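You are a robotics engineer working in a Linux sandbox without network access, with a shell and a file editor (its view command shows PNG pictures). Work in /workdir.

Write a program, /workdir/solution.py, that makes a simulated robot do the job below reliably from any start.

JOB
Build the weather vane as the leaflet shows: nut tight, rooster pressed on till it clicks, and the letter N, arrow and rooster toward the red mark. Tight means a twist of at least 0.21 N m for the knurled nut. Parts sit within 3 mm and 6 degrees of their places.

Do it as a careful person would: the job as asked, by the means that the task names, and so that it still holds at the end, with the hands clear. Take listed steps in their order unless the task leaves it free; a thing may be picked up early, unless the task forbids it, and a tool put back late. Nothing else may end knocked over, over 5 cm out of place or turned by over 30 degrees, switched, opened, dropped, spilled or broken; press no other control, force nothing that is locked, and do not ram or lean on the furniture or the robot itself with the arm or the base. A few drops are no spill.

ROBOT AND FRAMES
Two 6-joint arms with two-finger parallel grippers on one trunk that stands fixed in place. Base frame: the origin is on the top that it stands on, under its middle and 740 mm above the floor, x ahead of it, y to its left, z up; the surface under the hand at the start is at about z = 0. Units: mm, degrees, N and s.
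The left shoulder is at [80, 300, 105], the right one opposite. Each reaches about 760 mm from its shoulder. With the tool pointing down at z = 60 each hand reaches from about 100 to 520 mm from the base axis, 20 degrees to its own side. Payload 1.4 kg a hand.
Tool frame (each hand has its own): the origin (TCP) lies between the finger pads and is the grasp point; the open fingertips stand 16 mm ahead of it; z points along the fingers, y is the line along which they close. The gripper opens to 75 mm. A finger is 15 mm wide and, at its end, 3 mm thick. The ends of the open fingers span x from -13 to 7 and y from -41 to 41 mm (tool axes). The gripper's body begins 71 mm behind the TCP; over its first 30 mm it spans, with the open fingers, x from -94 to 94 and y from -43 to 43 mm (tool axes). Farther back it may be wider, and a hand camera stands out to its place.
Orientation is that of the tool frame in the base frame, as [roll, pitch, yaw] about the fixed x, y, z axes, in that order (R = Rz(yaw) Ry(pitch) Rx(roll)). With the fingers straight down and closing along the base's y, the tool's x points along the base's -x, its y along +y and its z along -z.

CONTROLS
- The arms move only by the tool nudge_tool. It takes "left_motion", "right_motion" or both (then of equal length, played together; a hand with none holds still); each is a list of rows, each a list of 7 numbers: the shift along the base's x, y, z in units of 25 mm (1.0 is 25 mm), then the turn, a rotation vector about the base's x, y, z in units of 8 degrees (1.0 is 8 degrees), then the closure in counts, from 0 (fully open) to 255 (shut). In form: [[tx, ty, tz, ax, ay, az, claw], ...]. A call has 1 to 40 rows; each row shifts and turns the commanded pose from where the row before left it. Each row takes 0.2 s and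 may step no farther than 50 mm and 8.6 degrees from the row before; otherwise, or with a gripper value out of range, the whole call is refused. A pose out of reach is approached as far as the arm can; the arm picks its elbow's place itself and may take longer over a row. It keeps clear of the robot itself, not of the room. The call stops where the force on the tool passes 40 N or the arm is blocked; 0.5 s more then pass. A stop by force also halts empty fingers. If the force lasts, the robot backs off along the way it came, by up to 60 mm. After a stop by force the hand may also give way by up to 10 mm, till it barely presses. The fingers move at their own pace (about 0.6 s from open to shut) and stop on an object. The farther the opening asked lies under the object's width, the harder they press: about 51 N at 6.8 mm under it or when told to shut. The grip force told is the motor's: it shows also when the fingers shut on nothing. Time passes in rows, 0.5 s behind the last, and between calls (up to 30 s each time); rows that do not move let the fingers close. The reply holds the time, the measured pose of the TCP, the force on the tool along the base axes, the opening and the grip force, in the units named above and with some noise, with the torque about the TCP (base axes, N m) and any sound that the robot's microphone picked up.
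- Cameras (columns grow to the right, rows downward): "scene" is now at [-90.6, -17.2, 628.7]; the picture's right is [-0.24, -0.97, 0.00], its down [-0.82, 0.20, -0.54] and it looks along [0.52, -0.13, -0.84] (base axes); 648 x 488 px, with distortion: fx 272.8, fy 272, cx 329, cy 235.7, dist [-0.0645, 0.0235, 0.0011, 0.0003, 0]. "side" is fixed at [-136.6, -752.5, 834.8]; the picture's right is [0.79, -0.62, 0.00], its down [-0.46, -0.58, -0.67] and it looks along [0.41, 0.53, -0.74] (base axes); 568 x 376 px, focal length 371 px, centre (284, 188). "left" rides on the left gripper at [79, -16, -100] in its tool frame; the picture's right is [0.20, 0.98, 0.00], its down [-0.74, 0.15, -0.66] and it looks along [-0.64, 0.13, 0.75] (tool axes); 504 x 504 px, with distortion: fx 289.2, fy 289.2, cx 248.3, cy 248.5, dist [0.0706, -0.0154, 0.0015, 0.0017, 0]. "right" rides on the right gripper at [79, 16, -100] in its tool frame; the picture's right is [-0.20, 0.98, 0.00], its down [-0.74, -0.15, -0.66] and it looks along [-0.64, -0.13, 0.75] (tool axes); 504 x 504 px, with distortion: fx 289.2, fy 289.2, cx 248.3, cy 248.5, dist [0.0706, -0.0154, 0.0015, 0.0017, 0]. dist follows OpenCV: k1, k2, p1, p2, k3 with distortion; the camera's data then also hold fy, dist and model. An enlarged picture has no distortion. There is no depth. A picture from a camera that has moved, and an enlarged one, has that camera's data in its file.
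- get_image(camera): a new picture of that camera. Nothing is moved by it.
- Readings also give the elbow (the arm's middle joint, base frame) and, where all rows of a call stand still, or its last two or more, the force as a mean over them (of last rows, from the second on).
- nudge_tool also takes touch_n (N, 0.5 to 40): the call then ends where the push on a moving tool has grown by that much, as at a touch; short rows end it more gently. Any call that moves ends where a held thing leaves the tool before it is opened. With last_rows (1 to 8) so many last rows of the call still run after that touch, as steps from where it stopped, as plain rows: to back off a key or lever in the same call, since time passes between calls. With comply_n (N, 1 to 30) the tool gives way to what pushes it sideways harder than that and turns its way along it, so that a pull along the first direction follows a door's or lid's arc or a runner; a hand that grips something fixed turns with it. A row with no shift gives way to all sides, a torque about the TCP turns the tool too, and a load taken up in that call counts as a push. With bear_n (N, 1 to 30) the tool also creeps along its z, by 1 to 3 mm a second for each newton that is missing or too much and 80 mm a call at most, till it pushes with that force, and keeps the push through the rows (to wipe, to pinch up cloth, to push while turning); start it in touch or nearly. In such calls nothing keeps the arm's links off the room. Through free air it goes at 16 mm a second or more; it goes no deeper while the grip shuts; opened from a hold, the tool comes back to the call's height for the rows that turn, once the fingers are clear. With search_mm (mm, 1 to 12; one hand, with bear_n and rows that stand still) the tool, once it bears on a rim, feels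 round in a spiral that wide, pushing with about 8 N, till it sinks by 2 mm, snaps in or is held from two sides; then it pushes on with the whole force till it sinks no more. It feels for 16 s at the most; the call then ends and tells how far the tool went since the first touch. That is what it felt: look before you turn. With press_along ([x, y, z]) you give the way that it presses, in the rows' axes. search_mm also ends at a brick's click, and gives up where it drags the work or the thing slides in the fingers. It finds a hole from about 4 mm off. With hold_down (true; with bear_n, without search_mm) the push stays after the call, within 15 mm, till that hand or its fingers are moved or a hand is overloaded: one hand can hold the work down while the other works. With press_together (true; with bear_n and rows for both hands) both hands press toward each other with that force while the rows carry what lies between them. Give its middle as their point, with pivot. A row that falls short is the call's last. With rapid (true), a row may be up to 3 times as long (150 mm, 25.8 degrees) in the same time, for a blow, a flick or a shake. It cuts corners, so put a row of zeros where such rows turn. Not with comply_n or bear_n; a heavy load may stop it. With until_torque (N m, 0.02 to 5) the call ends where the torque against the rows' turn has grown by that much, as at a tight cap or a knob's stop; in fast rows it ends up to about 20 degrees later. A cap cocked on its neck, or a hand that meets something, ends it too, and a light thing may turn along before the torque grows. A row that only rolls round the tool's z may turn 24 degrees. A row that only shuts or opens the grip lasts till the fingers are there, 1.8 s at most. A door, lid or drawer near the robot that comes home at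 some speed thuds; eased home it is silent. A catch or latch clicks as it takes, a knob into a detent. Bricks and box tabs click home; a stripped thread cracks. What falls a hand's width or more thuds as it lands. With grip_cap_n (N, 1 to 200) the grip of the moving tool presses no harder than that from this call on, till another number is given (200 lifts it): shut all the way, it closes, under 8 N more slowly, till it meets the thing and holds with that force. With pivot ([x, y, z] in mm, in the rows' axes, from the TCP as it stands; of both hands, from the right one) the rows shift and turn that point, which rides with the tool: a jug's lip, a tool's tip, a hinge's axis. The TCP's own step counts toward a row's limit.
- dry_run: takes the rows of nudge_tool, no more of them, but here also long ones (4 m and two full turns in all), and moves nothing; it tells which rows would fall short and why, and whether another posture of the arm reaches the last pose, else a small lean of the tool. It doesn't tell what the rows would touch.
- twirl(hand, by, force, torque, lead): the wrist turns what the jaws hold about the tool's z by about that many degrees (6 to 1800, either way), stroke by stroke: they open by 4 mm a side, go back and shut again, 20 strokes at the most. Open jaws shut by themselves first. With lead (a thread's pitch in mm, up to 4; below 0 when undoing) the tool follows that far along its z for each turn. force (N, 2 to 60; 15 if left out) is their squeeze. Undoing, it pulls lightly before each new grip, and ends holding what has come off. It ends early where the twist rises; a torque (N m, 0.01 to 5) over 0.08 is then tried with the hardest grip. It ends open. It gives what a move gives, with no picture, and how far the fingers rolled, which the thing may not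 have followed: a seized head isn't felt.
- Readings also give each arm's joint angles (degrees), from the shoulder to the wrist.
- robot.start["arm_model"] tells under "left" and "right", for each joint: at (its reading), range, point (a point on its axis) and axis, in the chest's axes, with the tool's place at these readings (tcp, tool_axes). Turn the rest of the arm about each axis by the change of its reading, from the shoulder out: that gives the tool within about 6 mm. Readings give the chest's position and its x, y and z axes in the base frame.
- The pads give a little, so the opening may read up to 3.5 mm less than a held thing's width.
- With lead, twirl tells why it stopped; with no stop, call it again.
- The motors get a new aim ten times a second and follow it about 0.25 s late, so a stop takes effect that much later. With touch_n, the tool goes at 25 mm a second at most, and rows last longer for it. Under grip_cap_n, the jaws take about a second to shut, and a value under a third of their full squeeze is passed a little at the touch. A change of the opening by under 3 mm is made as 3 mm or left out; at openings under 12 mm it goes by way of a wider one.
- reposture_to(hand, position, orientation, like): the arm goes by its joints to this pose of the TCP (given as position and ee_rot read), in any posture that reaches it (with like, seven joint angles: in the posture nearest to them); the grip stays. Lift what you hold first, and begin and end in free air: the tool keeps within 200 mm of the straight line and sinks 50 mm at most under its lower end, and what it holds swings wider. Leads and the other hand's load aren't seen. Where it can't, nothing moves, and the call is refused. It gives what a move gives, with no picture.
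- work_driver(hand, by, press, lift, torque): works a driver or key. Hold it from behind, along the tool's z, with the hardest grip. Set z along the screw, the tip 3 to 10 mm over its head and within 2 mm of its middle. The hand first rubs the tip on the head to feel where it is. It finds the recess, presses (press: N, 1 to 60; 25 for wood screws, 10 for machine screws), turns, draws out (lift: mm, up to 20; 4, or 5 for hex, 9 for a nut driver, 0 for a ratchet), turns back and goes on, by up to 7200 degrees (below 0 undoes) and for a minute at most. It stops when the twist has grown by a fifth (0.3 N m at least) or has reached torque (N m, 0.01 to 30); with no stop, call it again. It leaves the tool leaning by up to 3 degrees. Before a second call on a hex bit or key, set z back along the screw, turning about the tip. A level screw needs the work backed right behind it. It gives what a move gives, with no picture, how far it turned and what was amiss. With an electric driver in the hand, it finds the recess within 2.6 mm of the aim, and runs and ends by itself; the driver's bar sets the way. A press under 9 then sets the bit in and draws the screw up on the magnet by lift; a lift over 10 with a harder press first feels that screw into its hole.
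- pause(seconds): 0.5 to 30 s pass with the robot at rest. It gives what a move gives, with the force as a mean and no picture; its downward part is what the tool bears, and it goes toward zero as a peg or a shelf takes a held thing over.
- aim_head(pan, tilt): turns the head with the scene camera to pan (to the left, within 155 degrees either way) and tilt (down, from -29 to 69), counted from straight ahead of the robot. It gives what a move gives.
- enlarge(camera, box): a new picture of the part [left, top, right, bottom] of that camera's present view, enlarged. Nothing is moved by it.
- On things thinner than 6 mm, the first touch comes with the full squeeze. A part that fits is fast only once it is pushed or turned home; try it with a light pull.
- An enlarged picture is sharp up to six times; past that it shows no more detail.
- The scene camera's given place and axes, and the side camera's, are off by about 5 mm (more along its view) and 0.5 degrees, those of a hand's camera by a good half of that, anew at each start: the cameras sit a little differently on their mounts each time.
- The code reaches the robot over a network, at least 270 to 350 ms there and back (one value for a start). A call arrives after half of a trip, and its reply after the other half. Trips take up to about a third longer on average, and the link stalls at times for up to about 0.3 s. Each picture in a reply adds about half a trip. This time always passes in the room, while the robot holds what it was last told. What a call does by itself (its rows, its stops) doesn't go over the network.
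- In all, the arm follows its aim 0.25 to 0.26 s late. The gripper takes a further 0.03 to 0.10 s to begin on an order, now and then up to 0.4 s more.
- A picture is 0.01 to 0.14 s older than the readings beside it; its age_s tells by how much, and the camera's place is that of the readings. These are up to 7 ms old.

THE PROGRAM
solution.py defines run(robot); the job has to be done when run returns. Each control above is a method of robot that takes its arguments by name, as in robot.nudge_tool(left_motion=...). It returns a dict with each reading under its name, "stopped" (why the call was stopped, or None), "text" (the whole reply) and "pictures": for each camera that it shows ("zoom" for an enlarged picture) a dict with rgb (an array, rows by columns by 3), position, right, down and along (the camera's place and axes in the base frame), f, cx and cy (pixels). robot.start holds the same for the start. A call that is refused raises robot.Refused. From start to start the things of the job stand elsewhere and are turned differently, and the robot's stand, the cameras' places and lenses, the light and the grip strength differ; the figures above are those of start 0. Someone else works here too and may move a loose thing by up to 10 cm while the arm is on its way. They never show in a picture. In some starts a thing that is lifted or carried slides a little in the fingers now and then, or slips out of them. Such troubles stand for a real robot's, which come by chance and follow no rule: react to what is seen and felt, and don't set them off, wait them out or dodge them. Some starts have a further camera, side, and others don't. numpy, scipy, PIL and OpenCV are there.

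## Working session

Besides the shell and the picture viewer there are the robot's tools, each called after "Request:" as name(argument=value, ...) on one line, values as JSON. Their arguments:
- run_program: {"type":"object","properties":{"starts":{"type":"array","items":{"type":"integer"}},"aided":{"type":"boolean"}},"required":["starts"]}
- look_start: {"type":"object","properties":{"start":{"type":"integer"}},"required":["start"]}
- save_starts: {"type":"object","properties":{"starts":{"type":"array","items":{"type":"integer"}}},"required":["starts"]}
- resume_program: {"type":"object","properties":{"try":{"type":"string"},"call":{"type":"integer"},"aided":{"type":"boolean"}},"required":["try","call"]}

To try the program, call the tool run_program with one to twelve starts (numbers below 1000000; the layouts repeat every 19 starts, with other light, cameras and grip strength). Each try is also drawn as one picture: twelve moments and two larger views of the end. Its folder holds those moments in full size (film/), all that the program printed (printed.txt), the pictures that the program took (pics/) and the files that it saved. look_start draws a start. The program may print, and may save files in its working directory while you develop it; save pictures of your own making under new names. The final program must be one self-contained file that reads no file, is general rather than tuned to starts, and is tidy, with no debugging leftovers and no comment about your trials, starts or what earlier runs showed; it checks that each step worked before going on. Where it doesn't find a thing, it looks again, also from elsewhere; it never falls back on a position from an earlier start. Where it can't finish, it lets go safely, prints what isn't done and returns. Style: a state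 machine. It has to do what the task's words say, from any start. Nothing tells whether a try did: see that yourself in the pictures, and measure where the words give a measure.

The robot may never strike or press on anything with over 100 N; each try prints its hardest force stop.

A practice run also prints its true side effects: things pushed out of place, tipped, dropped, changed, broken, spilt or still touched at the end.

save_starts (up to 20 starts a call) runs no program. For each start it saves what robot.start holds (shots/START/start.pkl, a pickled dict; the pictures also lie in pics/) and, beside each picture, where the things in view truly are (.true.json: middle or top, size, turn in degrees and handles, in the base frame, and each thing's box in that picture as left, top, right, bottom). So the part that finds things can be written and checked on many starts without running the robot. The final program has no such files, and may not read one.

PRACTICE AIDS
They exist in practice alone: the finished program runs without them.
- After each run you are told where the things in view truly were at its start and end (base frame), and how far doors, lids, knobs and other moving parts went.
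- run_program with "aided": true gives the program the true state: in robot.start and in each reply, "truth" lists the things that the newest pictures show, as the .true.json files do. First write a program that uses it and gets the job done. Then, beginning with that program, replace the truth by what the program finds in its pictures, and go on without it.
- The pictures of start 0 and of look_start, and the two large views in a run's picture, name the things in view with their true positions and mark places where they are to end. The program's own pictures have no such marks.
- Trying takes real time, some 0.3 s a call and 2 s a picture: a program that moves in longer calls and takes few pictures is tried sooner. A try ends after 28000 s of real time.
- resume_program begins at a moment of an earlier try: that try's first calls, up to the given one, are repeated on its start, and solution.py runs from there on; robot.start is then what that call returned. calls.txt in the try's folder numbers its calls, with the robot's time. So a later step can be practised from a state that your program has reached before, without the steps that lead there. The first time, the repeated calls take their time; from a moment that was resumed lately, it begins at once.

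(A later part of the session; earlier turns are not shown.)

```bash
cd /workdir && cat src/s50_rig.py
```

```text
# ---------------------------------------------------------------- moving and looking

PLAY = {"base": 0, "holder": (0.8, 0.8, 0, 0, 0, 0.4), "mast": (0.25, 0.25, 0.1, 0.6, 0.6, 1),
        "cross": (0.3, 0.3, 0.2, 0.8, 0.8, 1.5), "arrow": (0.3, 0.3, 0.2, 0.8, 0.8, 2)}
LOW_THINGS = 40  # travel stays above whatever may lie unseen on the table


def claw_for(gap):
    return int(np.clip(round(255 * (1 - gap / 75)), 0, 255))


def eased(poses, mm, degrees):
    """Poses along a densely given path, one to a row, beginning and ending slowly."""
    steps = np.array([difference(b, a) for a, b in zip(poses, poses[1:])])
    along = np.r_[0, np.cumsum(np.maximum(norm(steps[:, :3]) / mm, norm(steps[:, 3:]) / degrees) + 1e-9)]
    count = 1
    while (speeds := np.minimum(np.minimum(np.arange(count) + 1, count - np.arange(count)) / 3, 1)).sum() < along[-1]:
        count += 1
    places = np.interp(np.cumsum(speeds) / speeds.sum() * along[-1], along, np.arange(len(poses)))
    return [moved(poses[k], steps[k] * (place - k)) for place, k in zip(places, np.minimum(places.astype(int), len(steps) - 1))]


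class Rig:
    """The robot together with all that is believed about it and about the things around it."""

    def __init__(self, robot):
        self.robot, self.belief, self.clicked = robot, Belief(), False
        self.things = {name: Thing(self.belief, name) for name in SHAPES}
        self.arms = {hand: Arm(self.belief, hand, robot.start) for hand in HANDS}
        self.cameras = {name: Camera(self.belief, name, robot.start["pictures"][name], self.arms.get(name))
                        for name in ("scene", *HANDS)}
        self.fence, self.random = Fence(), np.random.default_rng(0)
        for arm in self.arms.values():
            self.fence.admit(SHOULDER[arm.hand])
            self.fence.admit(arm.read[:3, 3])

    def other(self, arm):
        return self.arms[HANDS[arm.hand == "right"]]

    def note(self, reply):
        for arm in self.arms.values():
            arm.update(reply)
        self.clicked |= "snap" in reply["text"]
        return reply

    # Moves. Poses are true poses of the tool unless they are called readings.

    def play(self, arm, readings, **options):
        """Leads the arm's aim through these readings, one to a row; the reply of the last call is returned."""
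        steps = [difference(b, a) for a, b in zip([arm.aim] + readings, readings)]
        rows = [[float(value) for value in (*step[:3] / 25, *step[3:] / 8, arm.claw)] for step in steps]
        for first in range(0, len(rows), 40):
            reply = self.note(self.robot.nudge_tool(**{arm.hand + "_motion": rows[first:first + 40]}, **options))
            stopped = reply["stopped"] or "out of reach" in reply["text"] and "at the end of its reach"
            arm.aim = arm.read if stopped else readings[:first + 40][-1]
            if arm.load and not arm.holding():
                raise Trouble(f"the {arm.load.name} slipped out of the fingers")
            if stopped and (options or not reply["stopped"] and norm(difference(readings[-1], arm.read)) < 8):
                break
            if stopped:
                raise Trouble(f"the {arm.hand} arm stopped: {stopped}")
        return reply

    def push(self, arm, *poses, mm=15, degrees=5, **options):
        """Moves the aim straight from pose to pose, whether or not the soft arm can follow."""
        return self.play(arm, eased([arm.aim] + [arm.reading_for(where) for where in poses], mm, degrees), **options)

    def glide(self, arm, *poses, **options):
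        """Moves a tool that is in free air straight from pose to pose, making up for what it trails its aim."""
        arm.aim = arm.read
        return self.push(arm, *poses, **options)

    def relax(self, arm):
        """Takes back what the aim has been pushed beyond the tool."""
        self.play(arm, eased([arm.aim, arm.read], 8, 3))

    def settle(self, arm, where, mm=1.0, tries=4):
        """Corrects for sag and friction until the tool rests at the pose."""
        wound = np.zeros(6)
        for _ in range(tries):
            off = difference(arm.reading_for(where), arm.read)
            if norm(off[:3]) < mm and norm(off[3:]) < 0.7 * mm:
                break
            if "out of reach" in self.glide(arm, where)["text"] and norm(difference(where, arm.pose())[:3]) > 2.5:
                raise Trouble(f"the {arm.hand} arm does not reach")
            wound += difference(arm.aim, arm.read)
            if norm(wound[:3]) > 10:
                arm.aim = moved(arm.read, wound)
                raise Trouble(f"something is in the way of the {arm.hand} hand")

    def solids(self, *without):
        return [solid for thing in self.things.values() if thing not in without for solid in thing.solids()] + [self.fence]

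    def space(self, arm, gap=None, postures=()):
        """The room for this arm's travel, with what it holds; the other arm is going to take the postures."""
        load = as_balls(carry(arm.load.relative(), arm.load.shape.hull(10)), 3) if arm.load else np.zeros((0, 4))
        return Space(arm.hand, round(arm.gap if gap is None else gap), self.solids(arm.load),
                     [self.other(arm).true_joints(), *postures], load, LOW_THINGS)

    def travel(self, arm, where, gap=None, stop_short=False):
        """Takes the tool clear of everything to a pose, or only to the start of the last, straight stretch.

        The fingers take the new gap only after the hand has backed out into the open.
        """
        space, speed = self.space(arm, gap), (42, 8) if not arm.load else (15, 4) if arm.load.shape.round else (28, 6)
        out, before = self.space(arm).way_out(arm.pose(), space), space.way_out(where, space)
        ends = backward(arm.hand, np.array([out, before]))
        way = space.route(*ends, 22) or space.route(*ends, 12)
        if way is None:
            raise Trouble(f"there is no clear way for the {arm.hand} arm")
        if norm(difference(out, arm.pose())) > 3:
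            self.glide(arm, out, mm=20)
        corners, readings = [arm.joints] + [arm.joints_for(forward(arm.hand, joints)) for joints in way], []
        for a, b in zip(corners, corners[1:]):
            readings += eased([forward(arm.hand, joints) for joints in np.linspace(a, b, int(np.abs(b - a).max() / 3) + 2)], *speed)
        if not stop_short:
            readings += eased([readings[-1], arm.reading_for(where)], 20, 5)
        arm.aim, arm.claw = arm.read, arm.claw if gap is None else claw_for(gap)
        self.play(arm, readings)

    def grip(self, arm, gap, **options):
        arm.claw = claw_for(gap)
        return self.play(arm, [arm.aim], **options)

    # Looks.

    def picture(self, camera, points=None, margin=10):
        """A new picture, enlarged around the points if there are any."""
        if points is None:
            view = View(self.robot.get_image(camera=camera.name)["pictures"][camera.name])
        else:
            view = View(self.robot.enlarge(camera=camera.name, box=camera.box(points, margin))["pictures"]["zoom"])
        if camera.arm:
            camera.arm.set_read(view.given @ inverse(camera.mount))
        else:
            camera.mount = view.given
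        for arm in self.arms.values():
            if arm is camera.arm or arm.load:
                arm.refresh()
        return view

    def faces(self, *without):
        """All that can hide a thing from a camera."""
        return np.vstack([arm.faces() for arm in self.arms.values() if arm not in without]
                         + [carry(thing.pose(), thing.shape.faces) for thing in self.things.values()
                            if thing not in without and thing.known() and thing.name not in ("can", "leaflet")])

    def in_view(self, camera, thing):
        """Whether a good part of a thing should show in a camera's picture."""
        eye, pixels = inverse(camera.pose()), camera.pixels(thing.points())
        inside = ((pixels > 10) & (pixels < camera.size - 10)).all(1)
        return (inside & ~hidden(carry(eye, thing.points()), carry(eye, self.faces(thing)))).mean() > 0.4

    def match(self, camera, view, thing, doubt=0):
        """Lays a thing on a picture, allowing that it has moved by the doubt (mm and degrees, in its parent's axes)."""
        expected, covariance = self.belief.expect(lambda: inverse(camera.pose()) @ thing.pose())
        covariance += model_noise(expected)
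        eye = inverse(camera.pose())
        root = np.kron(np.eye(2), (eye @ thing.parent.pose() if thing.parent else eye)[:3, :3]) * doubt
        match = Match(view, thing.shape, expected, covariance + root @ root.T, carry(eye, self.faces(thing)))
        match.surprise = match.distance(covariance)
        return match

    def observe(self, camera, view, thing, doubt=None, least=0.55):
        """Learns a thing's pose from a picture, where it is expected or else within the doubt; tells whether it was seen."""
        match, moved_by = self.match(camera, view, thing), None
        if doubt is not None and match.count and (match.found < 0.8 or match.surprise > 4):
            wider = self.match(camera, view, thing, doubt)
            gain = wider.found * min(wider.count / match.count / 0.85, 1) - match.found
            if gain > (-0.01 if match.surprise > 4 else max(0.08, 16 / match.count)):
                match, moved_by = wider, doubt
        if match.credit() < least or match.count < 25:
            return False
        if moved_by is not None:
            self.belief.loosen(thing.name, moved_by, thing.anchor[:3, :3].T)
        elif match.surprise > 3.5:
            self.belief.loosen((camera.name, "drift" if camera.arm else "mount"), Arm.DRIFT)
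            self.unsettle(thing)
        self.belief.learn(lambda: inverse(camera.pose()) @ thing.pose(), match.pose, match.information, match.pull,
                          model_noise(match.pose))
        return True

    def unsettle(self, thing):
        """A thing has been touched: it, and all that bears it, may have shifted within its play."""
        for bearer in thing.bearers():
            self.belief.loosen(bearer.name, PLAY.get(bearer.name, (0.3, 0.3, 0.2, 0.7, 0.7, 1)))

    def calibrate_camera(self, arm):
        """Finds how a hand's camera sits on its mount from the fingers in its picture."""
        camera, fingers = self.cameras[arm.hand], finger_shape(arm.gap)
        view = self.picture(camera, carry(arm.pose(), fingers.hull()), 12)
        match = Match(view, fingers, *self.belief.expect(lambda: inverse(camera.seat())), np.zeros((0, 3, 3)))
        if match.found > 0.5:
            self.belief.learn(lambda: inverse(camera.seat()), match.pose, match.information, match.pull,
                              np.diag(np.square([0.2, 0.6, 0.8, 0.5, 0.5, 0.3])))
        return match.found > 0.5
```

```bash
cd /workdir && cat src/s60_skills.py
```

```text
# ---------------------------------------------------------------- picking and placing

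SLID = np.array([2.5, 0.5, 2.5, 1.5, 4, 1.5])  # how far a thing may slide between the fingers, in the tool's axes
NUDGED = np.array([4, 4, 0.5, 1, 1, 4])
ASKEW = np.array([1, 1, 4, 3, 3, 5])
SWUNG = np.array([0, 0, 0, 0, 0, 12])
LOOSE = {"arrow": SWUNG, "holder": NUDGED}
WEIGHTS = {"mast": 2.3}  # N


def borne(rig, host):
    return [thing for thing in rig.things.values() if thing.parent is host]


def around(rig, host, thing, doubt):
    """The doubts with which to look at a thing and, before it, at its host, at what bears that and at what else that bears."""
    others = host.bearers()[-2:] + borne(rig, host) if isinstance(host, Thing) else [] if host else grounds_at(rig, thing.points())
    return {**{other: LOOSE.get(other.name) for other in others if other is not thing}, thing: doubt}


def reach_for(rig, thing, leg):
    """Brings the open fingers round a part, looking on the way, since it may have been moved."""
    arm, camera, (symmetry, skew) = leg.arm, rig.cameras[leg.arm.hand], leg.side
    tool, opening = spin(skew) @ leg.hold.tool, leg.hold.opening + 1.5 * abs(skew)
    thing.pass_to(thing.parent, symmetry)
    planned, in_hand = thing.pose(), isinstance(thing.parent, Arm)
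    doubt = SLID if in_hand else NUDGED + TIPPY.get(thing.name, 0)

    def look_again():
        if thing not in look(rig, camera, around(rig, thing.parent, thing, doubt), thing.points(), 20):
            thing.lost = not in_hand
            raise Trouble(f"the {thing.name} is not where it was")
        if norm(thing.pose()[:3, 3] - planned[:3, 3]) > 15:
            raise Trouble(f"the {thing.name} has moved")

    rig.travel(arm, planned @ tool @ STANDOFF, opening, stop_short=True)
    if not rig.in_view(camera, thing):
        for _ in views_of(rig, arm, thing.points(), (0, 25, 220)):
            look_again()
        rig.travel(arm, thing.pose() @ tool @ STANDOFF, opening)
    for stages in ((50, 24), (0,)):
        if rig.in_view(camera, thing):
            look_again()
        way = np.array(approach(thing.pose() @ tool))
        if Space(arm.hand, round(opening), rig.solids(thing)).clearance(backward(arm.hand, way), tips=0).min() < 0:
            raise Trouble(f"there is no room to take the {thing.name} like this")
        rig.glide(arm, *[thing.pose() @ tool @ shift(z=-back) for back in stages], mm=12)
    rig.settle(arm, thing.pose() @ tool, 1.4)
    if leg.hold.further:
        rig.play(arm, eased([arm.aim, arm.aim @ shift(z=leg.hold.further)], 3, 3))


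def take(rig, thing, leg):
    """Shuts the fingers, which centre and square the part, and lifts it free or has the other hand let go of it."""
    arm, hold = leg.arm, leg.hold
    rig.grip(arm, 0, grip_cap_n=200)
    if abs(arm.gap - hold.width + 1.2) > 3.3:
        rig.grip(arm, hold.opening)
        raise Trouble(f"the fingers missed the {thing.name}")
    parent, anchor = thing.parent, thing.relative()
    if isinstance(parent, Thing):
        rig.unsettle(parent)
    thing.pass_to(arm, spin(leg.side[1]))
    arm.load, arm.grasp = thing, arm.gap
    squared = 0 if thing.shape.sphere else 1
    rig.belief.loosen(thing.name, (0.7, 3, 0.7, 1 + 2 * squared, 1.5, 1 + 2 * squared), thing.anchor[:3, :3].T)
    rig.belief.learn(lambda: thing.relative() @ hold.tool, np.eye(4), np.diag([0, 2, 0, 2 * squared, 0, 2 * squared]))
    if isinstance(parent, Arm):
        withdraw(rig, parent, 16, 50)
    elif not draw_up(rig, arm, thing.entry + 16, WEIGHTS.get(thing.name, 0.5)):
        arm.load = None
        thing.put(parent, anchor, ON_TABLE / 4, thing.entry)
        rig.grip(arm, hold.opening)
        raise Trouble(f"the {thing.name} is stuck")


def withdraw(rig, arm, spare=13, back=35):
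    """Opens the fingers a little and takes them straight back."""
    arm.load = None
    rig.grip(arm, arm.gap + spare)
    rig.glide(arm, arm.pose() @ shift(z=-back), mm=10)


def draw_up(rig, arm, height, weight):
    """Lifts the held part straight up; the joints' aims lead for its weight, since a sagging wrist wedges it in its slot."""
    start, point = arm.read, arm.load.relative()[:3, 3]
    joints = backward(arm.hand, np.array([shift(z=rise) @ start for rise in np.r_[0, np.arange(0, height, 3), height]]))
    for pull in (weight, weight + 2.5):
        way = [forward(arm.hand, q - give(arm.hand, q, point) * pull) for q in joints]
        rig.play(arm, way[:2] + eased(way[1:], 8, 3))
        if norm(arm.read[:3, 3] - start[:3, 3] - height * UP) < 7.5 + 2 * (pull - weight):
            return True
        rig.play(arm, eased([way[-1], way[0], start], 8, 3))
    return False


def look_at_load(rig, arm):
    """Finds how the part lies in the fingers, where it may have slid; false if it should show and does not."""
    camera = rig.cameras[arm.hand]
    return any(look(rig, camera, {arm.load: SLID * wide}, margin=12 * wide) for wide in (1, 3)) or not rig.in_view(camera, arm.load)


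def put_down(rig, arm):
    """Lowers a part until it or the hand touches something, and lets go of it."""
    lowest = min(arm.load.points()[:, 2].min(), arm.pose()[2, 3] - 10)
    rig.glide(arm, shift(z=-max(lowest, 0) - 3) @ arm.pose(), mm=3, touch_n=8)
    rig.relax(arm)
    arm.load.forget()
    withdraw(rig, arm)


def goal_of(leg, rise, aside=(0, 0)):
    """The tool's pose when the held part is this far above its seat."""
    return leg.berth.pose() @ spin(leg.turn) @ shift(*aside, rise) @ leg.berth.rest @ inverse(leg.arm.load.relative())


def offset(leg):
    """Where the held part is, counted from its seat."""
    return carry(inverse(leg.berth.pose() @ spin(leg.turn)), leg.arm.load.pose()[:3, 3]) - leg.berth.rest[:3, 3]


def watch(rig, leg):
    """Sends the other hand to where its camera sees the berth across this hand's line of sight; returns the cameras."""
    arm, berth = leg.arm, leg.berth
    points = carry(berth.pose(), circle(12, berth.mouth()) + np.arange(-2, 6)[:, None] * UP * 3)
    along = bearing_of(points.mean(0) - rig.cameras[arm.hand].pose()[:3, 3])
    options = grid(range(-180, 180, 15), (20, 32, 44, 55, 65), (170, 220, 280, 350, 430))
    costs = 2.5 * np.cos((options[:, 0] - along) * DEG) ** 2 + np.abs(options[:, 1] - 48) / 40 + options[:, 2] / 200
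    low = goal_of(leg, berth.shortfall(leg.hold))
    camera = go_to_see(rig, rig.other(arm), points, options, costs, backward(arm.hand, np.array([low, low @ STANDOFF])))
    return [camera or head_on(rig, points.mean(0)), rig.cameras[arm.hand]]


def head_on(rig, point):
    rig.note(rig.robot.aim_head(pan=float(bearing_of(point - rig.cameras["scene"].pose()[:3, 3])), tilt=45))
    return rig.cameras["scene"]


def inspect(rig, leg, cameras):
    """Looks at the held part together with what it goes on; the mast, where it is hidden, shows by what sits on it."""
    thing, host = leg.arm.load, leg.berth.host
    points = carry(thing.pose(), np.vstack([circle(15, -35), circle(15, 40)]))
    seen, marks = set(), {host, *borne(rig, host)} if leg.berth.threaded() else {host}
    for wide in (1, 3):
        for camera in cameras if wide == 1 else cameras + [head_on(rig, points.mean(0))]:
            seen.update(look(rig, camera, around(rig, host, thing, SLID * wide), points, 20 * wide))
        if thing in seen and seen & marks:
            return
    raise Trouble(f"the {host.name if thing in seen else thing.name} is not to be seen")


def near_side(leg):
    """An offset toward the wrist: the chamfer on that side steers the soft arm, whereas the one beyond would lock it."""
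    wrist = links(leg.arm.hand, leg.arm.true_joints())[2][0]
    return 2.0 * unit(carry(inverse(leg.berth.pose() @ spin(leg.turn)), wrist) - leg.berth.entry * UP)[:2]


def line_up(rig, leg, cameras, rise, aside):
    """Brings the held part down to this height over its seat, step by step, until it is seen to be in line."""
    arm = leg.arm
    for _ in range(6):
        inspect(rig, leg, cameras)
        at, off = offset(leg), difference(goal_of(leg, rise, aside), arm.pose())
        if norm(at[:2] - aside) < 1.2 and abs(at[2] - rise) < 2.5 and norm(off[3:]) < 1.5:
            break
        rig.settle(arm, goal_of(leg, rise + 3 * (norm(at[:2] - aside) > 3), aside), tries=3)


def lower(rig, leg, aside=np.zeros(2)):
    """Takes the part down as far as the hand can go, or until it touches; the offset ends once it is in."""
    rises = np.linspace(offset(leg)[2], leg.berth.shortfall(leg.hold) - 2, 9)[1:]
    shares = np.clip((rises - leg.berth.entry + 12) / 6, 0, 1)
    rig.push(leg.arm, *[goal_of(leg, rise, aside * share) for rise, share in zip(rises, shares)], mm=5, touch_n=15)
    if leg.berth.host:
        rig.unsettle(leg.berth.host)


def lift_clear(rig, arm, berth, above=HOVER):
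    """Lifts the held part straight up if it is in or on the berth."""
    at = arm.load.pose()[:3, 3] - berth.place()[:3, 3]
    if norm(at[:2]) < 25 and at[2] < berth.entry + above - 2:
        rig.glide(arm, *[shift(z=rise) @ arm.pose() for rise in np.linspace(0, berth.entry + above - at[2], 5)], mm=8)


def let_go(rig, leg):
    rig.relax(leg.arm)
    leg.berth.receive(leg.arm.load, leg.turn)
    withdraw(rig, leg.arm)


def confirm(rig, thing, cameras):
    """Whether a part is seen where it has been put: by these cameras, or else from other places."""
    def others():
        yield head_on(rig, thing.pose()[:3, 3])
        for arm in rig.arms.values():
            park(rig, rig.other(arm))
            yield from views_of(rig, arm, thing.points(), (-40, 35, 200), (40, 35, 200))

    doubt = ASKEW + LOOSE.get(thing.name, 0) if thing.parent else NUDGED + TIPPY.get(thing.name, 0)
    doubts = around(rig, thing.parent, thing, doubt)
    return any(thing in look(rig, camera, doubts, thing.points(), 20, 0.6) for camera in itertools.chain(cameras, others()))
```

```bash
cd /workdir && cat src/s70_job.py
```

```text
# ---------------------------------------------------------------- the job

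DITHER = np.array([(0, 0), (0, 0), (1.5, 0), (-1.5, 0), (0, 1.5), (0, -1.5)])
MOST_TRIES = 14  # for one step of the leaflet; then the part is put away


class Job:
    """The state machine: each state does one step, checks it, and returns the next state."""

    def __init__(self, robot):
        self.rig, self.todo = Rig(robot), list(PARTS.values())
        self.home = self.survey  # where to go on after a setback
        self.tries, self.shunned, self.hitches = 0, [], 0
        self.leg = self.origin = self.cameras = self.spot = None
        for name, slot in SLOTS.items():
            self.rig.things[name].put(self.rig.things["holder"], slot, IN_SLOT, PARTS[name].entry)

    def run(self, state):
        while state:
            try:
                state = state()
            except (Trouble, self.rig.robot.Refused) as trouble:
                print(f"{state.__name__}: {trouble}")
                self.tries += 1
                state = None if state in (self.give_up, self.finish) else self.recover

    @property
    def part(self):
        return self.todo[0]

    @property
    def thing(self):
        return self.rig.things[self.part.name]

    def goal(self):
        """The part's place; the arrow may go on at any heading."""
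        part = self.part
        turns = {turn: abs(wrap(turn)) / 180 for turn in ANY_TURN} if part.name == "arrow" else dict.fromkeys(part.same, 0)
        return Berth(self.rig.things[part.host], part.seat, part.entry, turns, True)

    def way(self):
        return Way(self.rig, self.part, self.shunned)

    def seated(self):
        if self.thing.parent is not self.rig.things[self.part.host]:
            return False
        if self.part.name == "rooster":
            return self.rig.clicked
        off = inverse(self.part.seat) @ self.thing.relative()
        return norm(off[:2, 3]) < 3 and lean(off) < 6 and off[2, 3] < (6 if self.part.name == "nut" else 3)

    def wake(self):
        for arm in self.rig.arms.values():
            yaw = bearing_of(arm.read[:3, 3] - SHOULDER[arm.hand])
            raised = tool_pose((*arm.read[:2, 3] - 20 * rz(yaw)[:2, 0], 270), yaw, 35)
            self.rig.glide(arm, shift(z=20) @ arm.pose(), raised)
        return self.survey

    def survey(self):
        search(self.rig, [self.rig.things[name] for name in PATTERNS])
        calibrate(self.rig)
        self.home = self.choose
        return self.choose

    def choose(self):
        """Decides what the part at hand needs next."""
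        if self.tries > MOST_TRIES:
            return self.give_up
        if not self.thing.known():
            return self.find
        if self.seated():
            return {"nut": self.tighten, "rooster": self.point}.get(self.part.name, self.next_step)
        self.tries += 1
        if self.part.name == "rooster" and not isinstance(self.thing.parent, Arm):
            return self.offer_arrow
        return self.pick

    def find(self):
        """Looks for a lost part in the berths near where it was lost, and then all over the table."""
        rig, thing, holder = self.rig, self.thing, self.rig.things["holder"]
        leg = self.leg or Leg()
        cameras = [rig.cameras[leg.arm.hand]] if leg.arm else []
        berths = [(berth, turn) for berth, turn in ((leg.berth, leg.turn), (self.origin, 0))
                  if berth and berth.host and norm((berth.pose()[:3, 3] - self.spot)[:2]) < 30]
        if thing.parent is holder:
            holder.lost, holder.hint = True, 1
            search(rig, [holder], cameras)
        for berth, turn in berths:
            berth.receive(thing, turn)
            if confirm(rig, thing, []):
                return self.choose
        hunt(rig, self.part, self.spot, cameras)
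        return self.choose

    def offer_arrow(self):
        """Turns the arrow to where the rooster can best be brought to it."""
        arrow, least, best = self.rig.things["arrow"], np.inf, 0
        anchor, way = arrow.anchor, self.way()
        for turn in sorted(range(-180, 180, 15), key=abs):
            arrow.anchor, effort = anchor @ spin(turn), (turn != 0) * 0.5 + abs(turn) / 200
            if (cost := way.first_leg(self.goal(), least - effort).cost + effort) < least:
                least, best = cost, turn
        arrow.anchor = anchor
        swing(self.rig, heading_on_base(self.rig, arrow) + best, 3.5)
        return self.pick

    def pick(self):
        rig, thing = self.rig, self.thing
        self.spot, in_hand = thing.pose()[:3, 3], isinstance(thing.parent, Arm)
        self.origin = None if in_hand else Berth(thing.parent, thing.relative(), thing.entry, {0: 0})
        if not (leg := self.way().next_leg(self.goal())):
            if thing.parent is None:
                return self.shove
            thing.lost = not in_hand
            raise Trouble(f"no hand can bring the {thing.name} to its place")
        self.leg = leg
        if not in_hand:
            park(rig, rig.other(leg.arm))
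        reach_for(rig, thing, self.leg)
        take(rig, thing, self.leg)
        self.hitches = 0
        return self.carry

    def shove(self):
        """Pushes a part that no hand can take toward open ground, and looks for it there."""
        rig = self.rig
        self.leg, push = plan_shove(rig, self.thing)
        arm = self.leg.arm
        park(rig, rig.other(arm))
        reach_for(rig, self.thing, self.leg)
        self.spot = self.thing.points().mean(0) + push
        self.thing.forget()
        rig.glide(arm, shift(*push) @ arm.pose(), mm=5, touch_n=20)
        rig.glide(arm, arm.pose() @ STANDOFF, mm=10)
        return self.choose

    def carry(self):
        """Takes the part over its berth or, where this hold does not serve for that, over a resting place."""
        rig, arm = self.rig, self.leg.arm
        wanted = [self.leg.berth] if self.hitches < 2 and self.tries <= MOST_TRIES else []
        berths = itertools.chain(wanted, resting_places(rig, self.part), lying_places(rig, self.part))
        if self.hitches > 4 or not look_at_load(rig, arm) or not (leg := plan_placing(rig, self.leg, berths)):
            return self.put_down
        self.leg = leg
        park(rig, rig.other(arm))
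        rig.travel(arm, goal_of(self.leg, self.leg.berth.entry + HOVER))
        if self.leg.berth.aloft:
            return self.choose
        self.cameras = watch(rig, self.leg) if self.leg.berth.host else [rig.cameras[arm.hand]]
        return self.insert if self.leg.berth.host else self.set_down

    def put_down(self):
        """A part that hangs askew, or that this hold takes nowhere, is put down where it is, to be taken anew."""
        self.shunned.append(self.leg)
        self.spot = self.thing.pose()[:3, 3]
        put_down(self.rig, self.leg.arm)
        return self.choose

    def set_down(self):
        look_at_load(self.rig, self.leg.arm)
        self.rig.settle(self.leg.arm, goal_of(self.leg, 6))
        lower(self.rig, self.leg)
        return self.release

    def insert(self):
        """Lines the part up and lowers it until it is seen to have gone in."""
        rig, leg, berth = self.rig, self.leg, self.leg.berth
        rig.clicked = False
        for aside in near_side(leg) + DITHER:
            line_up(rig, leg, self.cameras, berth.entry + 4, aside)
            lower(rig, leg, aside)
            inspect(rig, leg, self.cameras)
            if rig.clicked or norm(offset(leg)[:2]) < 3.5 and offset(leg)[2] < berth.deep_enough(leg.hold):
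                return self.click if berth.final and self.part.name == "rooster" else self.release
            rig.relax(leg.arm)
            lift_clear(rig, leg.arm, berth, 7)
        raise Trouble(f"the {self.part.name} does not go in")

    def click(self):
        press(self.rig, self.leg.arm)
        if not self.rig.clicked:
            raise Trouble("the rooster did not click")
        return self.release

    def release(self):
        self.spot = self.thing.pose()[:3, 3]
        let_go(self.rig, self.leg)
        return self.check

    def check(self):
        if not confirm(self.rig, self.thing, self.cameras):
            self.thing.forget()
            raise Trouble(f"the {self.thing.name} is not where it was put")
        return self.choose

    def tighten(self):
        tighten(self.rig)
        return self.next_step

    def point(self):
        """Turns the arrow to the red mark, and makes sure that it stays there when the hands have left."""
        arrow = self.thing.parent
        self.thing.put(arrow, self.part.seat, np.full(6, 0.4), self.part.entry)
        swing(self.rig, 0, 1.8)
        self.finish()
        if not confirm(self.rig, arrow, []) or abs(heading_on_base(self.rig, arrow)) > 3.2:
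            raise Trouble("the arrow does not point to the red mark")
        return self.next_step

    def next_step(self):
        self.todo.pop(0)
        self.tries, self.shunned, self.leg = 0, [], None
        return self.choose if self.todo else self.finish

    def finish(self):
        for arm in self.rig.arms.values():
            park(self.rig, arm)

    def recover(self):
        """Gets the arms out of any push, and goes on with what they still hold."""
        if self.tries > MOST_TRIES + 4:
            return self.give_up
        for arm in self.rig.arms.values():
            if arm.load and not arm.holding():
                self.spot = arm.load.pose()[:3, 3]
                arm.load.forget()
                arm.load = None
            self.rig.relax(arm)
        if not self.leg:
            return self.home
        self.shunned.append(self.leg)
        self.hitches += 1
        if not self.leg.arm.load:
            return self.home
        if self.rig.clicked and self.part.name == "rooster":
            return self.release
        for berth in filter(None, (self.origin, self.leg.berth)):
            lift_clear(self.rig, self.leg.arm, berth)
        return self.carry

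    def give_up(self):
        print("Not done:", ", ".join(part.name for part in self.todo))
        for arm in self.rig.arms.values():
            if arm.load:
                put_down(self.rig, arm)
        return self.finish


def run(robot):
    job = Job(robot)
    job.run(job.wake)
```

```bash
cd /workdir && cat src/s55_grips.py
```

```text
# ---------------------------------------------------------------- the leaflet's steps and how each part can be held

ANY_TURN = range(0, 360, 15)
QUARTERS = (0, 90, 180, 270)
MAST_TIP = 176
SIDEWAYS = (82, 90, 104, 118, 132, -48, -62, -76, -90, -104)  # tilts for parts that lie on their side
STANDOFF = shift(z=-50)
HOVER = 12  # how far over its berth a part is brought
DETOUR, HAND_OVER = 2, 3  # the costs of setting a part down on its way, and of passing it from hand to hand


class Hold:
    """A grip on a part: the tool's pose in the part's frame, the part's width there, and how unwelcome the grip is.

    Only a firm hold will do for putting the part in its final place.
    """
    further = 0  # how far the fingertips are sent on before they shut, to be sure that they are down on the ground

    def __init__(self, name, tool, width, spare, cost, firm):
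        self.name, self.tool, self.width, self.cost, self.firm = name, tool, width, cost, firm
        self.opening = min(width + spare, 75)

    def tightness(self):
        """The cost of how near the open hand comes to the part itself; it is infinite where they would touch."""
        points = as_balls(carry(inverse(self.tool), SHAPES[self.name].hull(4)), 0)
        hand, body = (gaps(balls, points).min() for balls in (hand_balls("right", self.opening), BODY_BALLS))
        return max(1 - body / 22, 0) ** 2 if hand > 1.5 and body > 7 else np.inf

    @functools.lru_cache(None)
    def shortfall(self, height):
        """How far above its seat, at this height on the mast, the hand has to stop before its palm meets the tip."""
        balls = place_balls(self.tool[:3, 3] + height * UP, self.tool[:3, :3], BODY_BALLS)
        rises = np.arange(0, 200, 2)
        apart = SHAPES["mast"].solids[-1].distance(balls[:, :3] + rises[:, None, None] * UP) - balls[:, 3]
        return rises[np.argmax(apart.min(1) > 4)]


def holds(name, centres, yaws, tilts, aheads, width, spare=24, best=35, cost=0.0, firm=True, slant=0):
    """A family of holds; the first centre, the first depth and the best tilt are the most welcome."""
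    return [Hold(name, pose(ry(slant), centre) @ tool_pose((0, 0, 0), yaw, tilt) @ shift(z=-ahead), width, spare,
                 cost + 0.1 * k + 0.15 * n + abs(abs(tilt) - best) / 80, firm)
            for k, centre in enumerate(centres) for yaw in yaws for tilt in tilts for n, ahead in enumerate(aheads)]


def heights(*zs, x=0.0):
    return [(x, 0, z) for z in zs]


def all_round(thickness, face, *spans):
    """Families of holds from any side for a flat part that has fallen: by its faces at a point, or across a span.

    A span is a middle (x, z), a width and its slant from level; the fingertips stay just clear of what the part lies on.
    """
    yield [face], (0, 180), range(-165, 181, 15), (4, 12, 20), thickness, 14, 30, 2, False
    for (x, z, width, slant), tilt in itertools.product(spans, range(-165, 181, 15)):
        cosine, sine = np.abs(rz(tilt)[:2, 0])
        aheads = [15 + (clear - thickness / 2 + 6 * cosine) / sine for clear in (1.4, 2.6)] if sine > 0.7 else [10]
        yield [(x, 0, z)], (90, 270), [tilt], aheads, width, 12, 90, 2, True, slant


def end_to_end(height, ahead):
    """Families of holds on the two ends of a round part that lies on its side."""
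    return [(heights(height / 2), [90], [0], [ahead], height, 18, 0, 3, False, 90)]


def resting(shape, rot):
    """A shape's pose when it lies on the table like this, with its middle over the origin."""
    points = shape.hull(2) @ rot.T
    return pose(rot, -np.r_[(points.min(0) + points.max(0))[:2] / 2, points[:, 2].min()])


class Part:
    """A step of the leaflet: the part goes to its seat on the host, which it first meets at the entry height above it.

    It looks the same at the given turns, and after a fall it lies tipped by one of the given angles. In its slot on the
    holder it has so much play that the fingers may meet it at one of the skews, and turn it as they shut.
    The awkward holds are kept for when it has fallen.
    """

    def __init__(self, name, host, seat, entry, same, tipped, *families, awkward=(), skews=()):
        self.name, self.host, self.seat, self.entry, self.same, self.skews = name, host, seat, entry, same, skews
        self.holds, self.awkward = ([hold for family in some for hold in holds(name, *family)] for some in (families, awkward))
        for hold in self.awkward:
            hold.further = 4
        self.rests = [resting(SHAPES[name], rx(angle)) for angle in tipped]
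        self.size = max(norm(carry(rest, SHAPES[name].hull())[:, :2]).max() for rest in self.rests)
        self.colour = int(SHAPES[name].sharp[0, 12])
        ends = [np.eye(4)] + [pose(rx(180), SHAPES[name].hull()[:, 2].max() * UP)] * SHAPES[name].round
        self.symmetries = np.array([end @ spin(turn) for end in ends for turn in same])


def on_mast(name, height, same, tipped, *families, awkward=()):
    return Part(name, "mast", shift(z=height), MAST_TIP - height, same, tipped, *families, awkward=awkward)


def on_cross(name, bearing, turn, edges, same=(0,)):
    """A letter is held by its faces or by its edges, which lie at these two places along it."""
    return Part(name, "cross", spin(bearing) @ shift(85.2, 0, 18) @ spin(turn - bearing), 13, same, (90, -90),
                (heights(22, 16), (0, 180), range(-20, 72, 4), (4, 9), 6, 24, 30),
                (heights(17, x=np.mean(edges)), (90, 270), range(-20, 72, 4), (6, 10), np.ptp(edges), 15, 33, 0.3),
                awkward=all_round(6.2, (0, 0, 22), (0, 4, 29.8, 0), (0, -8.5, 10, 0), (np.mean(edges), 36, np.ptp(edges), 0),
                                  (14.5, 21.3, 42.3, 90), (-14.5, 21.3, 42.3, 90)))


TILTS = [*range(-30, 76, 4), *SIDEWAYS]
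PARTS = {part.name: part for part in (
    Part("mast", "base", shift(z=55.5), 32, QUARTERS, [93.7],
         (heights(60, 45, 75, 90, 105), [0], range(24, 92, 4), (0, 10), 12, 28, 62),
         awkward=[(heights(50, 80, 110), [0], (*SIDEWAYS[1:], -118), (10, 13), 12, 18, 62, 1)]),
    on_mast("sleeve", 5, ANY_TURN, (0, 90), (heights(16), [0], TILTS, [5], 28), awkward=end_to_end(25, 8)),
    on_mast("large ball", 30, ANY_TURN, (0, 35, 55, 72, 90), (heights(25), [0], TILTS, [3], 56), awkward=end_to_end(50.2, 0)),
    on_mast("cross", 80, QUARTERS, (0, 180), (heights(18), [0], TILTS, [11], 24.8),
            ([(45, 0, 4), (64, 0, 4)], (0, 180), (0, 20, 40, 140, 160, 180, 200), [11], 7.7, 24, 20, 1, False)),
    on_cross("S", 180, 0, (-14.9, 15)), on_cross("N", 0, 0, (-15, 15)),
    on_cross("W", 90, 90, (-20.2, 20.2), (0, 180)), on_cross("E", 270, 90, (-13.2, 14.8)),
    on_mast("small ball", 104, ANY_TURN, (0, 48, 70, 90), (heights(16), [0], TILTS, [5], 40), awkward=end_to_end(31.8, 2)),
    on_mast("nut", 142, ANY_TURN, (0, 90), (heights(9), [0], TILTS, [12], 30.7, 24, 30), awkward=end_to_end(14, 8)),
    on_mast("arrow", 150, (0,), (0, 90, -90), (heights(39), (90, 270), TILTS, [9], 21.8, 24, 40),
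            (heights(22), (0, 180), TILTS, [6], 21.7, 24, 30, 0.3),
            ([(55, 0, 24), (-48, 0, 24)], (0, 180), range(-30, 50, 10), [6], 7.6, 24, 20, 1, False),
            awkward=all_round(7.6, (70, 0, 24), (40, 24, 7.6, 90), (-35, 24, 7.6, 90), (85, 24, 7.6, 90), (-95, 24, 37.8, 90))),
    Part("rooster", "arrow", shift(z=46), 12, (0,), (90, -90),
         (heights(40, 33, 47, 27), (0, 180), range(22, 80, 2), (4, 9, 14), 8, 24, 50),
         ([(23, 0, 70), (-27, 0, 72)], (0, 180), range(-20, 70, 10), [8], 8, 24, 30, 1, False),
         awkward=all_round(7.9, (0, 0, 40), (22.1, 64, 19.5, 12), (0, 39, 32, 90), (0, -7, 14, 0), (0, 3, 25.9, 0)), skews=(-8, -4, 4, 8)))}


# ---------------------------------------------------------------- choosing arm, hold and way

class Berth:
    """Where a part can be put: a seat on a host (None is the table), met at the entry height, with its turns' costs.

    A part that is not to stand upright there has a rest. At a berth that is aloft, the other hand takes it over.
    """

    def __init__(self, host, seat, entry, turns, final=False, rest=np.eye(4), aloft=False):
        self.host, self.seat, self.entry, self.turns = host, seat, entry, turns
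        self.final, self.rest, self.aloft = final, rest, aloft

    def pose(self):
        return self.host.pose() @ self.seat if self.host else self.seat

    def place(self, turn=0):
        """The pose of a part that has been put here."""
        return self.pose() @ spin(turn) @ self.rest

    def threaded(self):
        return self.host is not None and self.host.name == "mast"

    def mouth(self):
        """The height over the seat at which the host ends."""
        return self.entry if self.threaded() else 0

    def shortfall(self, hold):
        return hold.shortfall(self.seat[2, 3]) if self.threaded() else 0

    def deep_enough(self, hold):
        """The height over the seat from which a part that is let go finds the rest of its way."""
        return self.shortfall(hold) + 8 if self.threaded() else 0.5 * self.entry

    def receive(self, thing, turn):
        """The thing has been put here; a turn that makes no difference to it is left out."""
        seat = self.seat if self.host and turn in PARTS[thing.name].same else self.seat @ spin(turn)
        thing.put(self.host, seat @ self.rest, (0.5, 0.5, 0.7, 1.2, 1.2, 2.5) if self.host else ON_TABLE, self.entry)


class End:
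    """One end of a carry for one arm: for each hold, the ways (lists of tool poses) by which that end can be served."""

    def __init__(self, arm, space, holds, turns, ways, costs, spare=None, least=3.5):
        self.space, self.holds, self.turns, self.spare, self.least, self.known = space, holds, list(turns), spare, least, {}
        self.joints, room = backward(arm.hand, ways), arm.room(ways).min(-1)
        twisted = np.square(self.joints[..., 4:] / 100).sum(-1).max(-1)
        self.costs = np.where(room > least, costs + 2 * np.maximum(1 - room / 18, 0) ** 2 + 0.5 * twisted, np.inf)
        self.bounds = self.costs.min(1)

    def best(self, k):
        """The least cost for a hold, now with clearance, and the turn that has it."""
        if k not in self.known:
            hold, best = self.holds[k], (np.inf, None)
            for n in np.argsort(self.costs[k]):
                if self.costs[k, n] < best[0] - 0.05 and self.costs[k, n] + hold.tightness < best[0] - 0.05:
                    gap = hold.opening if self.spare is None else min(hold.width + self.spare, 75)
                    clear = self.space.clearance(self.joints[k, n], gap, 4).min()
                    cost = self.costs[k, n] + hold.tightness + 2 * max(1 - clear / 20, 0) ** 2
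                    if clear > self.least and cost < best[0]:
                        best = cost, self.turns[n]
            self.known[k] = best
        return self.known[k]

    def varied(self, count=None):
        """The best among so many first holds as (cost, hold, turn), without those that are much like a better one."""
        kept = []
        for cost, k in sorted((self.best(k)[0] + hold.cost, k) for k, hold in enumerate(self.holds[:count])):
            if cost < np.inf and all(norm(difference(self.holds[k].tool, other.tool)) > 14 for _, other, _ in kept):
                kept.append((cost, self.holds[k], self.best(k)[1]))
        return kept


def approach(grips):
    return [grips @ STANDOFF, grips @ shift(z=-22), grips]


def pick_end(arm, space, part, holds, where, entry, costs):
    """The turns of this end are sides: a frame in which the part looks the same, and a skew."""
    sides = list(itertools.product(part.symmetries, (0, *part.skews) if entry > 0 else [0]))
    frames = np.array([where @ symmetry @ spin(skew) for symmetry, skew in sides])
    grips = frames @ np.array([hold.tool for hold in holds])[:, None]
    ways = np.stack([*approach(grips), shift(z=entry + 10) @ grips], 2)
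    return End(arm, space, holds, sides, ways, np.add(costs, [abs(skew) / 6 for _, skew in sides]))


def place_end(arm, space, holds, berth, least=3.5):
    goals = about(berth.pose(), berth.turns, berth.rest @ np.array([hold.tool for hold in holds])[:, None])
    shortfalls = np.array([[berth.shortfall(hold)] for hold in holds])
    low, high = goals.copy(), shift(z=berth.entry + 10) @ goals
    low[..., 2, 3] += shortfalls
    ways = np.stack([high, (low + high) / 2, low, low @ shift(z=-35)], 2)
    unfit = np.array([[np.inf if berth.final and not hold.firm else 0] for hold in holds])
    return End(arm, space, holds, berth.turns, ways, shortfalls / 25 + unfit + list(berth.turns.values()), 12, least)


class Leg:
    """One carry: which arm takes the part, with which hold, from which side, to which berth and at which turn there."""

    def __init__(self, cost=np.inf, arm=None, hold=None, side=None, berth=None, turn=0):
        self.cost, self.arm, self.hold, self.side, self.berth, self.turn = cost, arm, hold, side, berth, turn


def price(leg):
    return leg.cost


def best_leg(picks, places, berth, limit=np.inf):
    """The cheapest carry between two ends, each given for both arms; its cost is infinite if none is under the limit."""
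    best = Leg()
    options = [(pick.bounds[k] + places[arm].bounds[k] + hold.cost, arm.hand, k, arm, hold)
               for arm, pick in picks.items() for k, hold in enumerate(pick.holds)]
    for bound, _, k, arm, hold in sorted(options):
        if bound >= min(best.cost, limit):
            break
        first, side = picks[arm].best(k)
        if first + places[arm].bounds[k] + hold.cost < min(best.cost, limit):
            second, turn = places[arm].best(k)
            if first + second + hold.cost < min(best.cost, limit):
                best = Leg(first + second + hold.cost, arm, hold, side, berth, turn)
    return best


def table_places(rig, thing, rest):
    """Clear places for a part with this rest on the table, the best first."""
    solids, points = rig.solids(thing) + STAND, carry(rest, thing.shape.hull(15))
    same = PARTS[thing.name].same if lean(rest) < 1 else (0,)
    found = []
    for spot, turn in itertools.product(grid(range(220, 580, 50), range(-500, 501, 50), 0), range(0, 360 // len(same), 30)):
        seat = pose(rz(turn), spot)
        if (clear := min(solid.distance(carry(seat, points)).min() for solid in solids)) > 25:
            cost = norm(spot - rig.things["base"].pose()[:3, 3] / 2 - (150, 0, 0)) / 8 - min(clear, 70)
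            found.append((cost, Berth(None, seat, 0, dict.fromkeys(same, 0), rest=rest)))
    return [berth for _, berth in sorted(found, key=lambda entry: entry[0])[:80]]


def resting_places(rig, part):
    """Berths at which a part can be stood up, to be taken again in another way."""
    holder = rig.things["holder"]
    if part.name in LETTER_OUTLINES:
        return [Berth(holder, SLOTS["mast"] @ spin(turn), 13, {0: 0}) for turn in ANY_TURN]
    if part.name in SLOTS:
        return [Berth(holder, SLOTS[part.name], part.entry, {turn: 0}) for turn in (0, 180)]
    return table_places(rig, rig.things[part.name], np.eye(4))


def lying_places(rig, part):
    for rest in part.rests:
        if abs(lean(rest) - 90) < 5:
            yield from table_places(rig, rig.things[part.name], rest)


@functools.lru_cache
def meeting_poses(hand):
    """Poses at which a hand may hold a part out to the other hand."""
    options = grid((190, 260, 330, 400), (-110, -40, 30), (150, 220, 290), (20, 50, 80, 110), (15, 40, 65), (0, -45, 45, -90, 90))
    return np.array([tool_pose((x, y * SIDE[hand], z), yaw * SIDE[hand], tilt) @ spin(roll) for x, y, z, yaw, tilt, roll in options])


def meeting(giver, taker, given, taken, solids):
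    """The cost and the part's pose of the best place where the two hands can hold it like this at the same time."""
    tools = meeting_poses(giver.hand)
    places = tools @ inverse(given.tool)
    grips = np.stack(approach(places @ taken.tool), 1)
    room = np.minimum(giver.room(tools), taker.room(grips).min(1))
    costs = np.where(room > 8, 2 * np.maximum(1 - room / 35, 0) ** 2 + 0.3 * (1 - places[:, 2, 2]), np.inf)
    load = as_balls(carry(inverse(given.tool), SHAPES[given.name].hull(10)), 3)
    space = Space(giver.hand, given.opening, solids, load=load, floor=LOW_THINGS)
    for k in np.argsort(costs)[:min(np.isfinite(costs).sum(), 120)]:
        joints = backward(giver.hand, np.array(approach(tools[k])))
        if space.clearance(joints).min() > 25:
            other = Space(taker.hand, taken.opening, solids, joints[2:], other_gap=given.width)
            if other.clearance(backward(taker.hand, grips[k])).min() > 9:
                return costs[k], places[k]
    return np.inf, None


def hands_apart(given, taken):
    """The distance between two hands that hold the same part, the second one with its fingers open."""
    first, second = (place_balls(hold.tool[:3, 3], hold.tool[:3, :3], hand_balls("right", gap))
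                     for hold, gap in ((given, given.width), (taken, taken.opening)))
    return gaps(first, second).min()


def best_hand_over(rig, picks, places, solids, limit=np.inf):
    """The cheapest carry to a place in the air from which the other hand brings the part to the second end."""
    best = Leg()
    for giver, pick in picks.items():
        taker, usual = rig.other(giver), len(PARTS[pick.holds[0].name].holds)
        pairs = [(first + second + HAND_OVER, given, side, taken) for (first, given, side), (second, taken, _)
                 in itertools.product(pick.varied(), places[taker].varied(usual)) if hands_apart(given, taken) > 13]
        for cost, given, side, taken in sorted(pairs, key=lambda pair: pair[0])[:40]:
            more, where = meeting(giver, taker, given, taken, solids) if cost + 0.5 < limit else (np.inf, None)
            if cost + more < limit:
                berth = Berth(None, shift(*where[:3, 3] - HOVER * UP), 0, {0: 0}, rest=pose(where[:3, :3]), aloft=True)
                best, limit = Leg(cost + more, giver, given, side, berth), cost + more
    return best


class Way:
    """Plans how a part gets from where it is to a berth; holds like those of the shunned legs are avoided."""

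    def __init__(self, rig, part, shunned):
        self.rig, self.part, self.shunned, thing = rig, part, shunned, rig.things[part.name]
        fallen = thing.parent is None and (lean(thing.pose()) > 10 or part.name in SLOTS)
        self.holds = part.holds + part.awkward if fallen else part.holds
        if isinstance(giver := thing.parent, Arm):
            taker = rig.other(giver)
            beside = Space(taker.hand, 75, self.solids(), [giver.true_joints()], other_gap=giver.gap)
            self.source = self.picks(self.holds, thing.pose(), -10, {taker: beside})
        else:
            self.source = self.picks(self.holds, thing.pose(), thing.entry, self.spaces())

    def solids(self):
        return self.rig.solids(self.rig.things[self.part.name])

    def spaces(self):
        return {arm: Space(arm.hand, 75, self.solids()) for arm in self.rig.arms.values()}

    def picks(self, holds, where, entry, spaces):
        def dislike(arm, hold):
            return 2 * sum(leg.arm is arm and norm(difference(leg.hold.tool, hold.tool)) < 14 for leg in self.shunned)

        return {arm: pick_end(arm, space, self.part, holds, where, entry, [[dislike(arm, hold)] for hold in holds])
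                for arm, space in spaces.items()}

    def places(self, berth):
        return {arm: place_end(arm, space, self.holds, berth) for arm, space in self.spaces().items()}

    def first_leg(self, goal, limit=np.inf):
        """A carry straight to the goal or, where that is much easier, to a rest or the other hand; it costs the whole way."""
        target = self.places(goal)
        best, least = best_leg(self.source, target, goal, limit), min(end.bounds.min() for end in target.values())
        if least == np.inf:
            return best
        for berth in resting_places(self.rig, self.part):
            if (spare := min(best.cost - 0.1, limit) - DETOUR) < least + 0.5:
                break
            if (first := best_leg(self.source, self.places(berth), berth, spare - least)).arm:
                onward = self.picks(self.part.holds, berth.place(), berth.entry, self.spaces())
                first.cost += DETOUR + best_leg(onward, target, goal, spare - first.cost).cost
                best = min(best, first, key=price)
        if min(best.cost, limit) > least + HAND_OVER + 1.5:
            best = min(best, best_hand_over(self.rig, self.source, target, self.solids(), min(best.cost, limit)), key=price)
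        return best

    def legs(self, goal):
        """The first leg to the goal; then those by which the part is at least stood up, or laid in the open."""
        yield self.first_leg(goal)
        if not any(end.varied() for end in self.source.values()):
            return
        berths = resting_places(self.rig, self.part)
        yield from (best_leg(self.source, self.places(berth), berth) for berth in berths)
        yield from (best_hand_over(self.rig, self.source, self.places(berth), self.solids()) for berth in berths[:12:3] + berths[1:2])
        yield from (best_leg(self.source, self.places(berth), berth) for berth in lying_places(self.rig, self.part))

    def next_leg(self, goal):
        return next((leg for leg in self.legs(goal) if leg.arm), None)


def openness(solids, spots):
    """How wide a cone over each of these spots is free for a hand; 1 is open ground."""
    rises = np.array([25, 55, 100, 140])
    return np.min([solid.distance(spots[:, None] + rises[:, None] * UP) / rises for solid in solids], (0, 2)).clip(max=1)


def shoves(rig, thing):
    """Pushes that take a part toward open ground, drawn at random: cost, the tool's first pose, its gap, and the shift."""
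    points, solids = carry(thing.pose(), thing.shape.hull(3)), rig.solids(thing) + STAND
    middle, lengths = np.r_[points.mean(0)[:2], 0], np.arange(0, 121, 10)
    for frame in (pose(rz(bearing), middle) for bearing in range(0, 360, 10)):
        shifts, local = lengths[:, None] * frame[:3, 0], carry(inverse(frame), points)
        clear = np.min([solid.distance(points + shifts[:, None] + 2 * UP) for solid in solids], (0, 2))
        spots = middle + shifts + points[:, 2].min() * UP
        gains = openness(solids, spots) + lengths / 1500 - shoulder_distance(spots).clip(450) / 500
        useful = np.flatnonzero(np.cumprod(clear > min(clear[0] - 1, 0)) * (gains > gains[0] + 0.04))
        lane = local[np.abs(local[:, 1]) < 9]
        rear = lane[lane[:, 0] < lane[:, 0].min() + 8].min(0) * (1, 0, 1)
        for k in rig.random.choice(useful, 500) if len(useful) else ():
            yaw, sway = rig.random.uniform(0, 360), rig.random.normal(size=3) * (18, 18, 0)
            tool, gap = pose(from_rotvec(sway)) @ tool_pose((0, 0, 0), yaw), 16 if abs(wrap(yaw, 180)) < 25 else 0
            tips = carry(tool, grid((-8, 5.5), (-gap / 2 - 3, gap / 2 + 3), 15.5))
            at = rear + (-6, 0, rig.random.uniform(1.5, 3.5)) - (tips[:, 0].max(), tips[:, 1].mean(), tips[:, 2].min())
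            yield norm(sway) / 300 - gap / 100 + gains[0] - gains[k], frame @ shift(*at) @ tool, gap, shifts[k]


def plan_shove(rig, thing):
    """A leg that puts the fingertips behind a part, and the shift by which they push it."""
    spaces = {arm: Space(arm.hand, 75, rig.solids(thing)) for arm in rig.arms.values()}
    for (_, tool, gap, push), arm in itertools.product(sorted(shoves(rig, thing), key=lambda shove: shove[0]), spaces):
        way = np.array(approach(tool) + [shift(*push * share) @ tool for share in (0.25, 0.5, 0.75, 1)])
        if arm.room(way).min() > 5 and spaces[arm].clearance(backward(arm.hand, way), gap, 4).min() > 4:
            hold = Hold(thing.name, inverse(thing.pose()) @ tool, gap, 0, 0, False)
            if hold.tightness < np.inf:
                return Leg(0, arm, hold, (np.eye(4), 0)), push
    raise Trouble(f"no hand can get at the {thing.name}")


def plan_placing(rig, leg, berths):
    """The leg once more, for the hold as it has turned out, to the first of the berths that is in reach, if any is."""
    arm, hold = leg.arm, copy.copy(leg.hold)
    hold.tool = inverse(arm.load.relative())
    space = Space(arm.hand, 75, rig.solids(arm.load))
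    for berth in berths:
        cost, turn = place_end(arm, space, [hold], berth, -1).best(0)
        if turn is not None:
            return Leg(cost, arm, hold, None, berth, turn)
```

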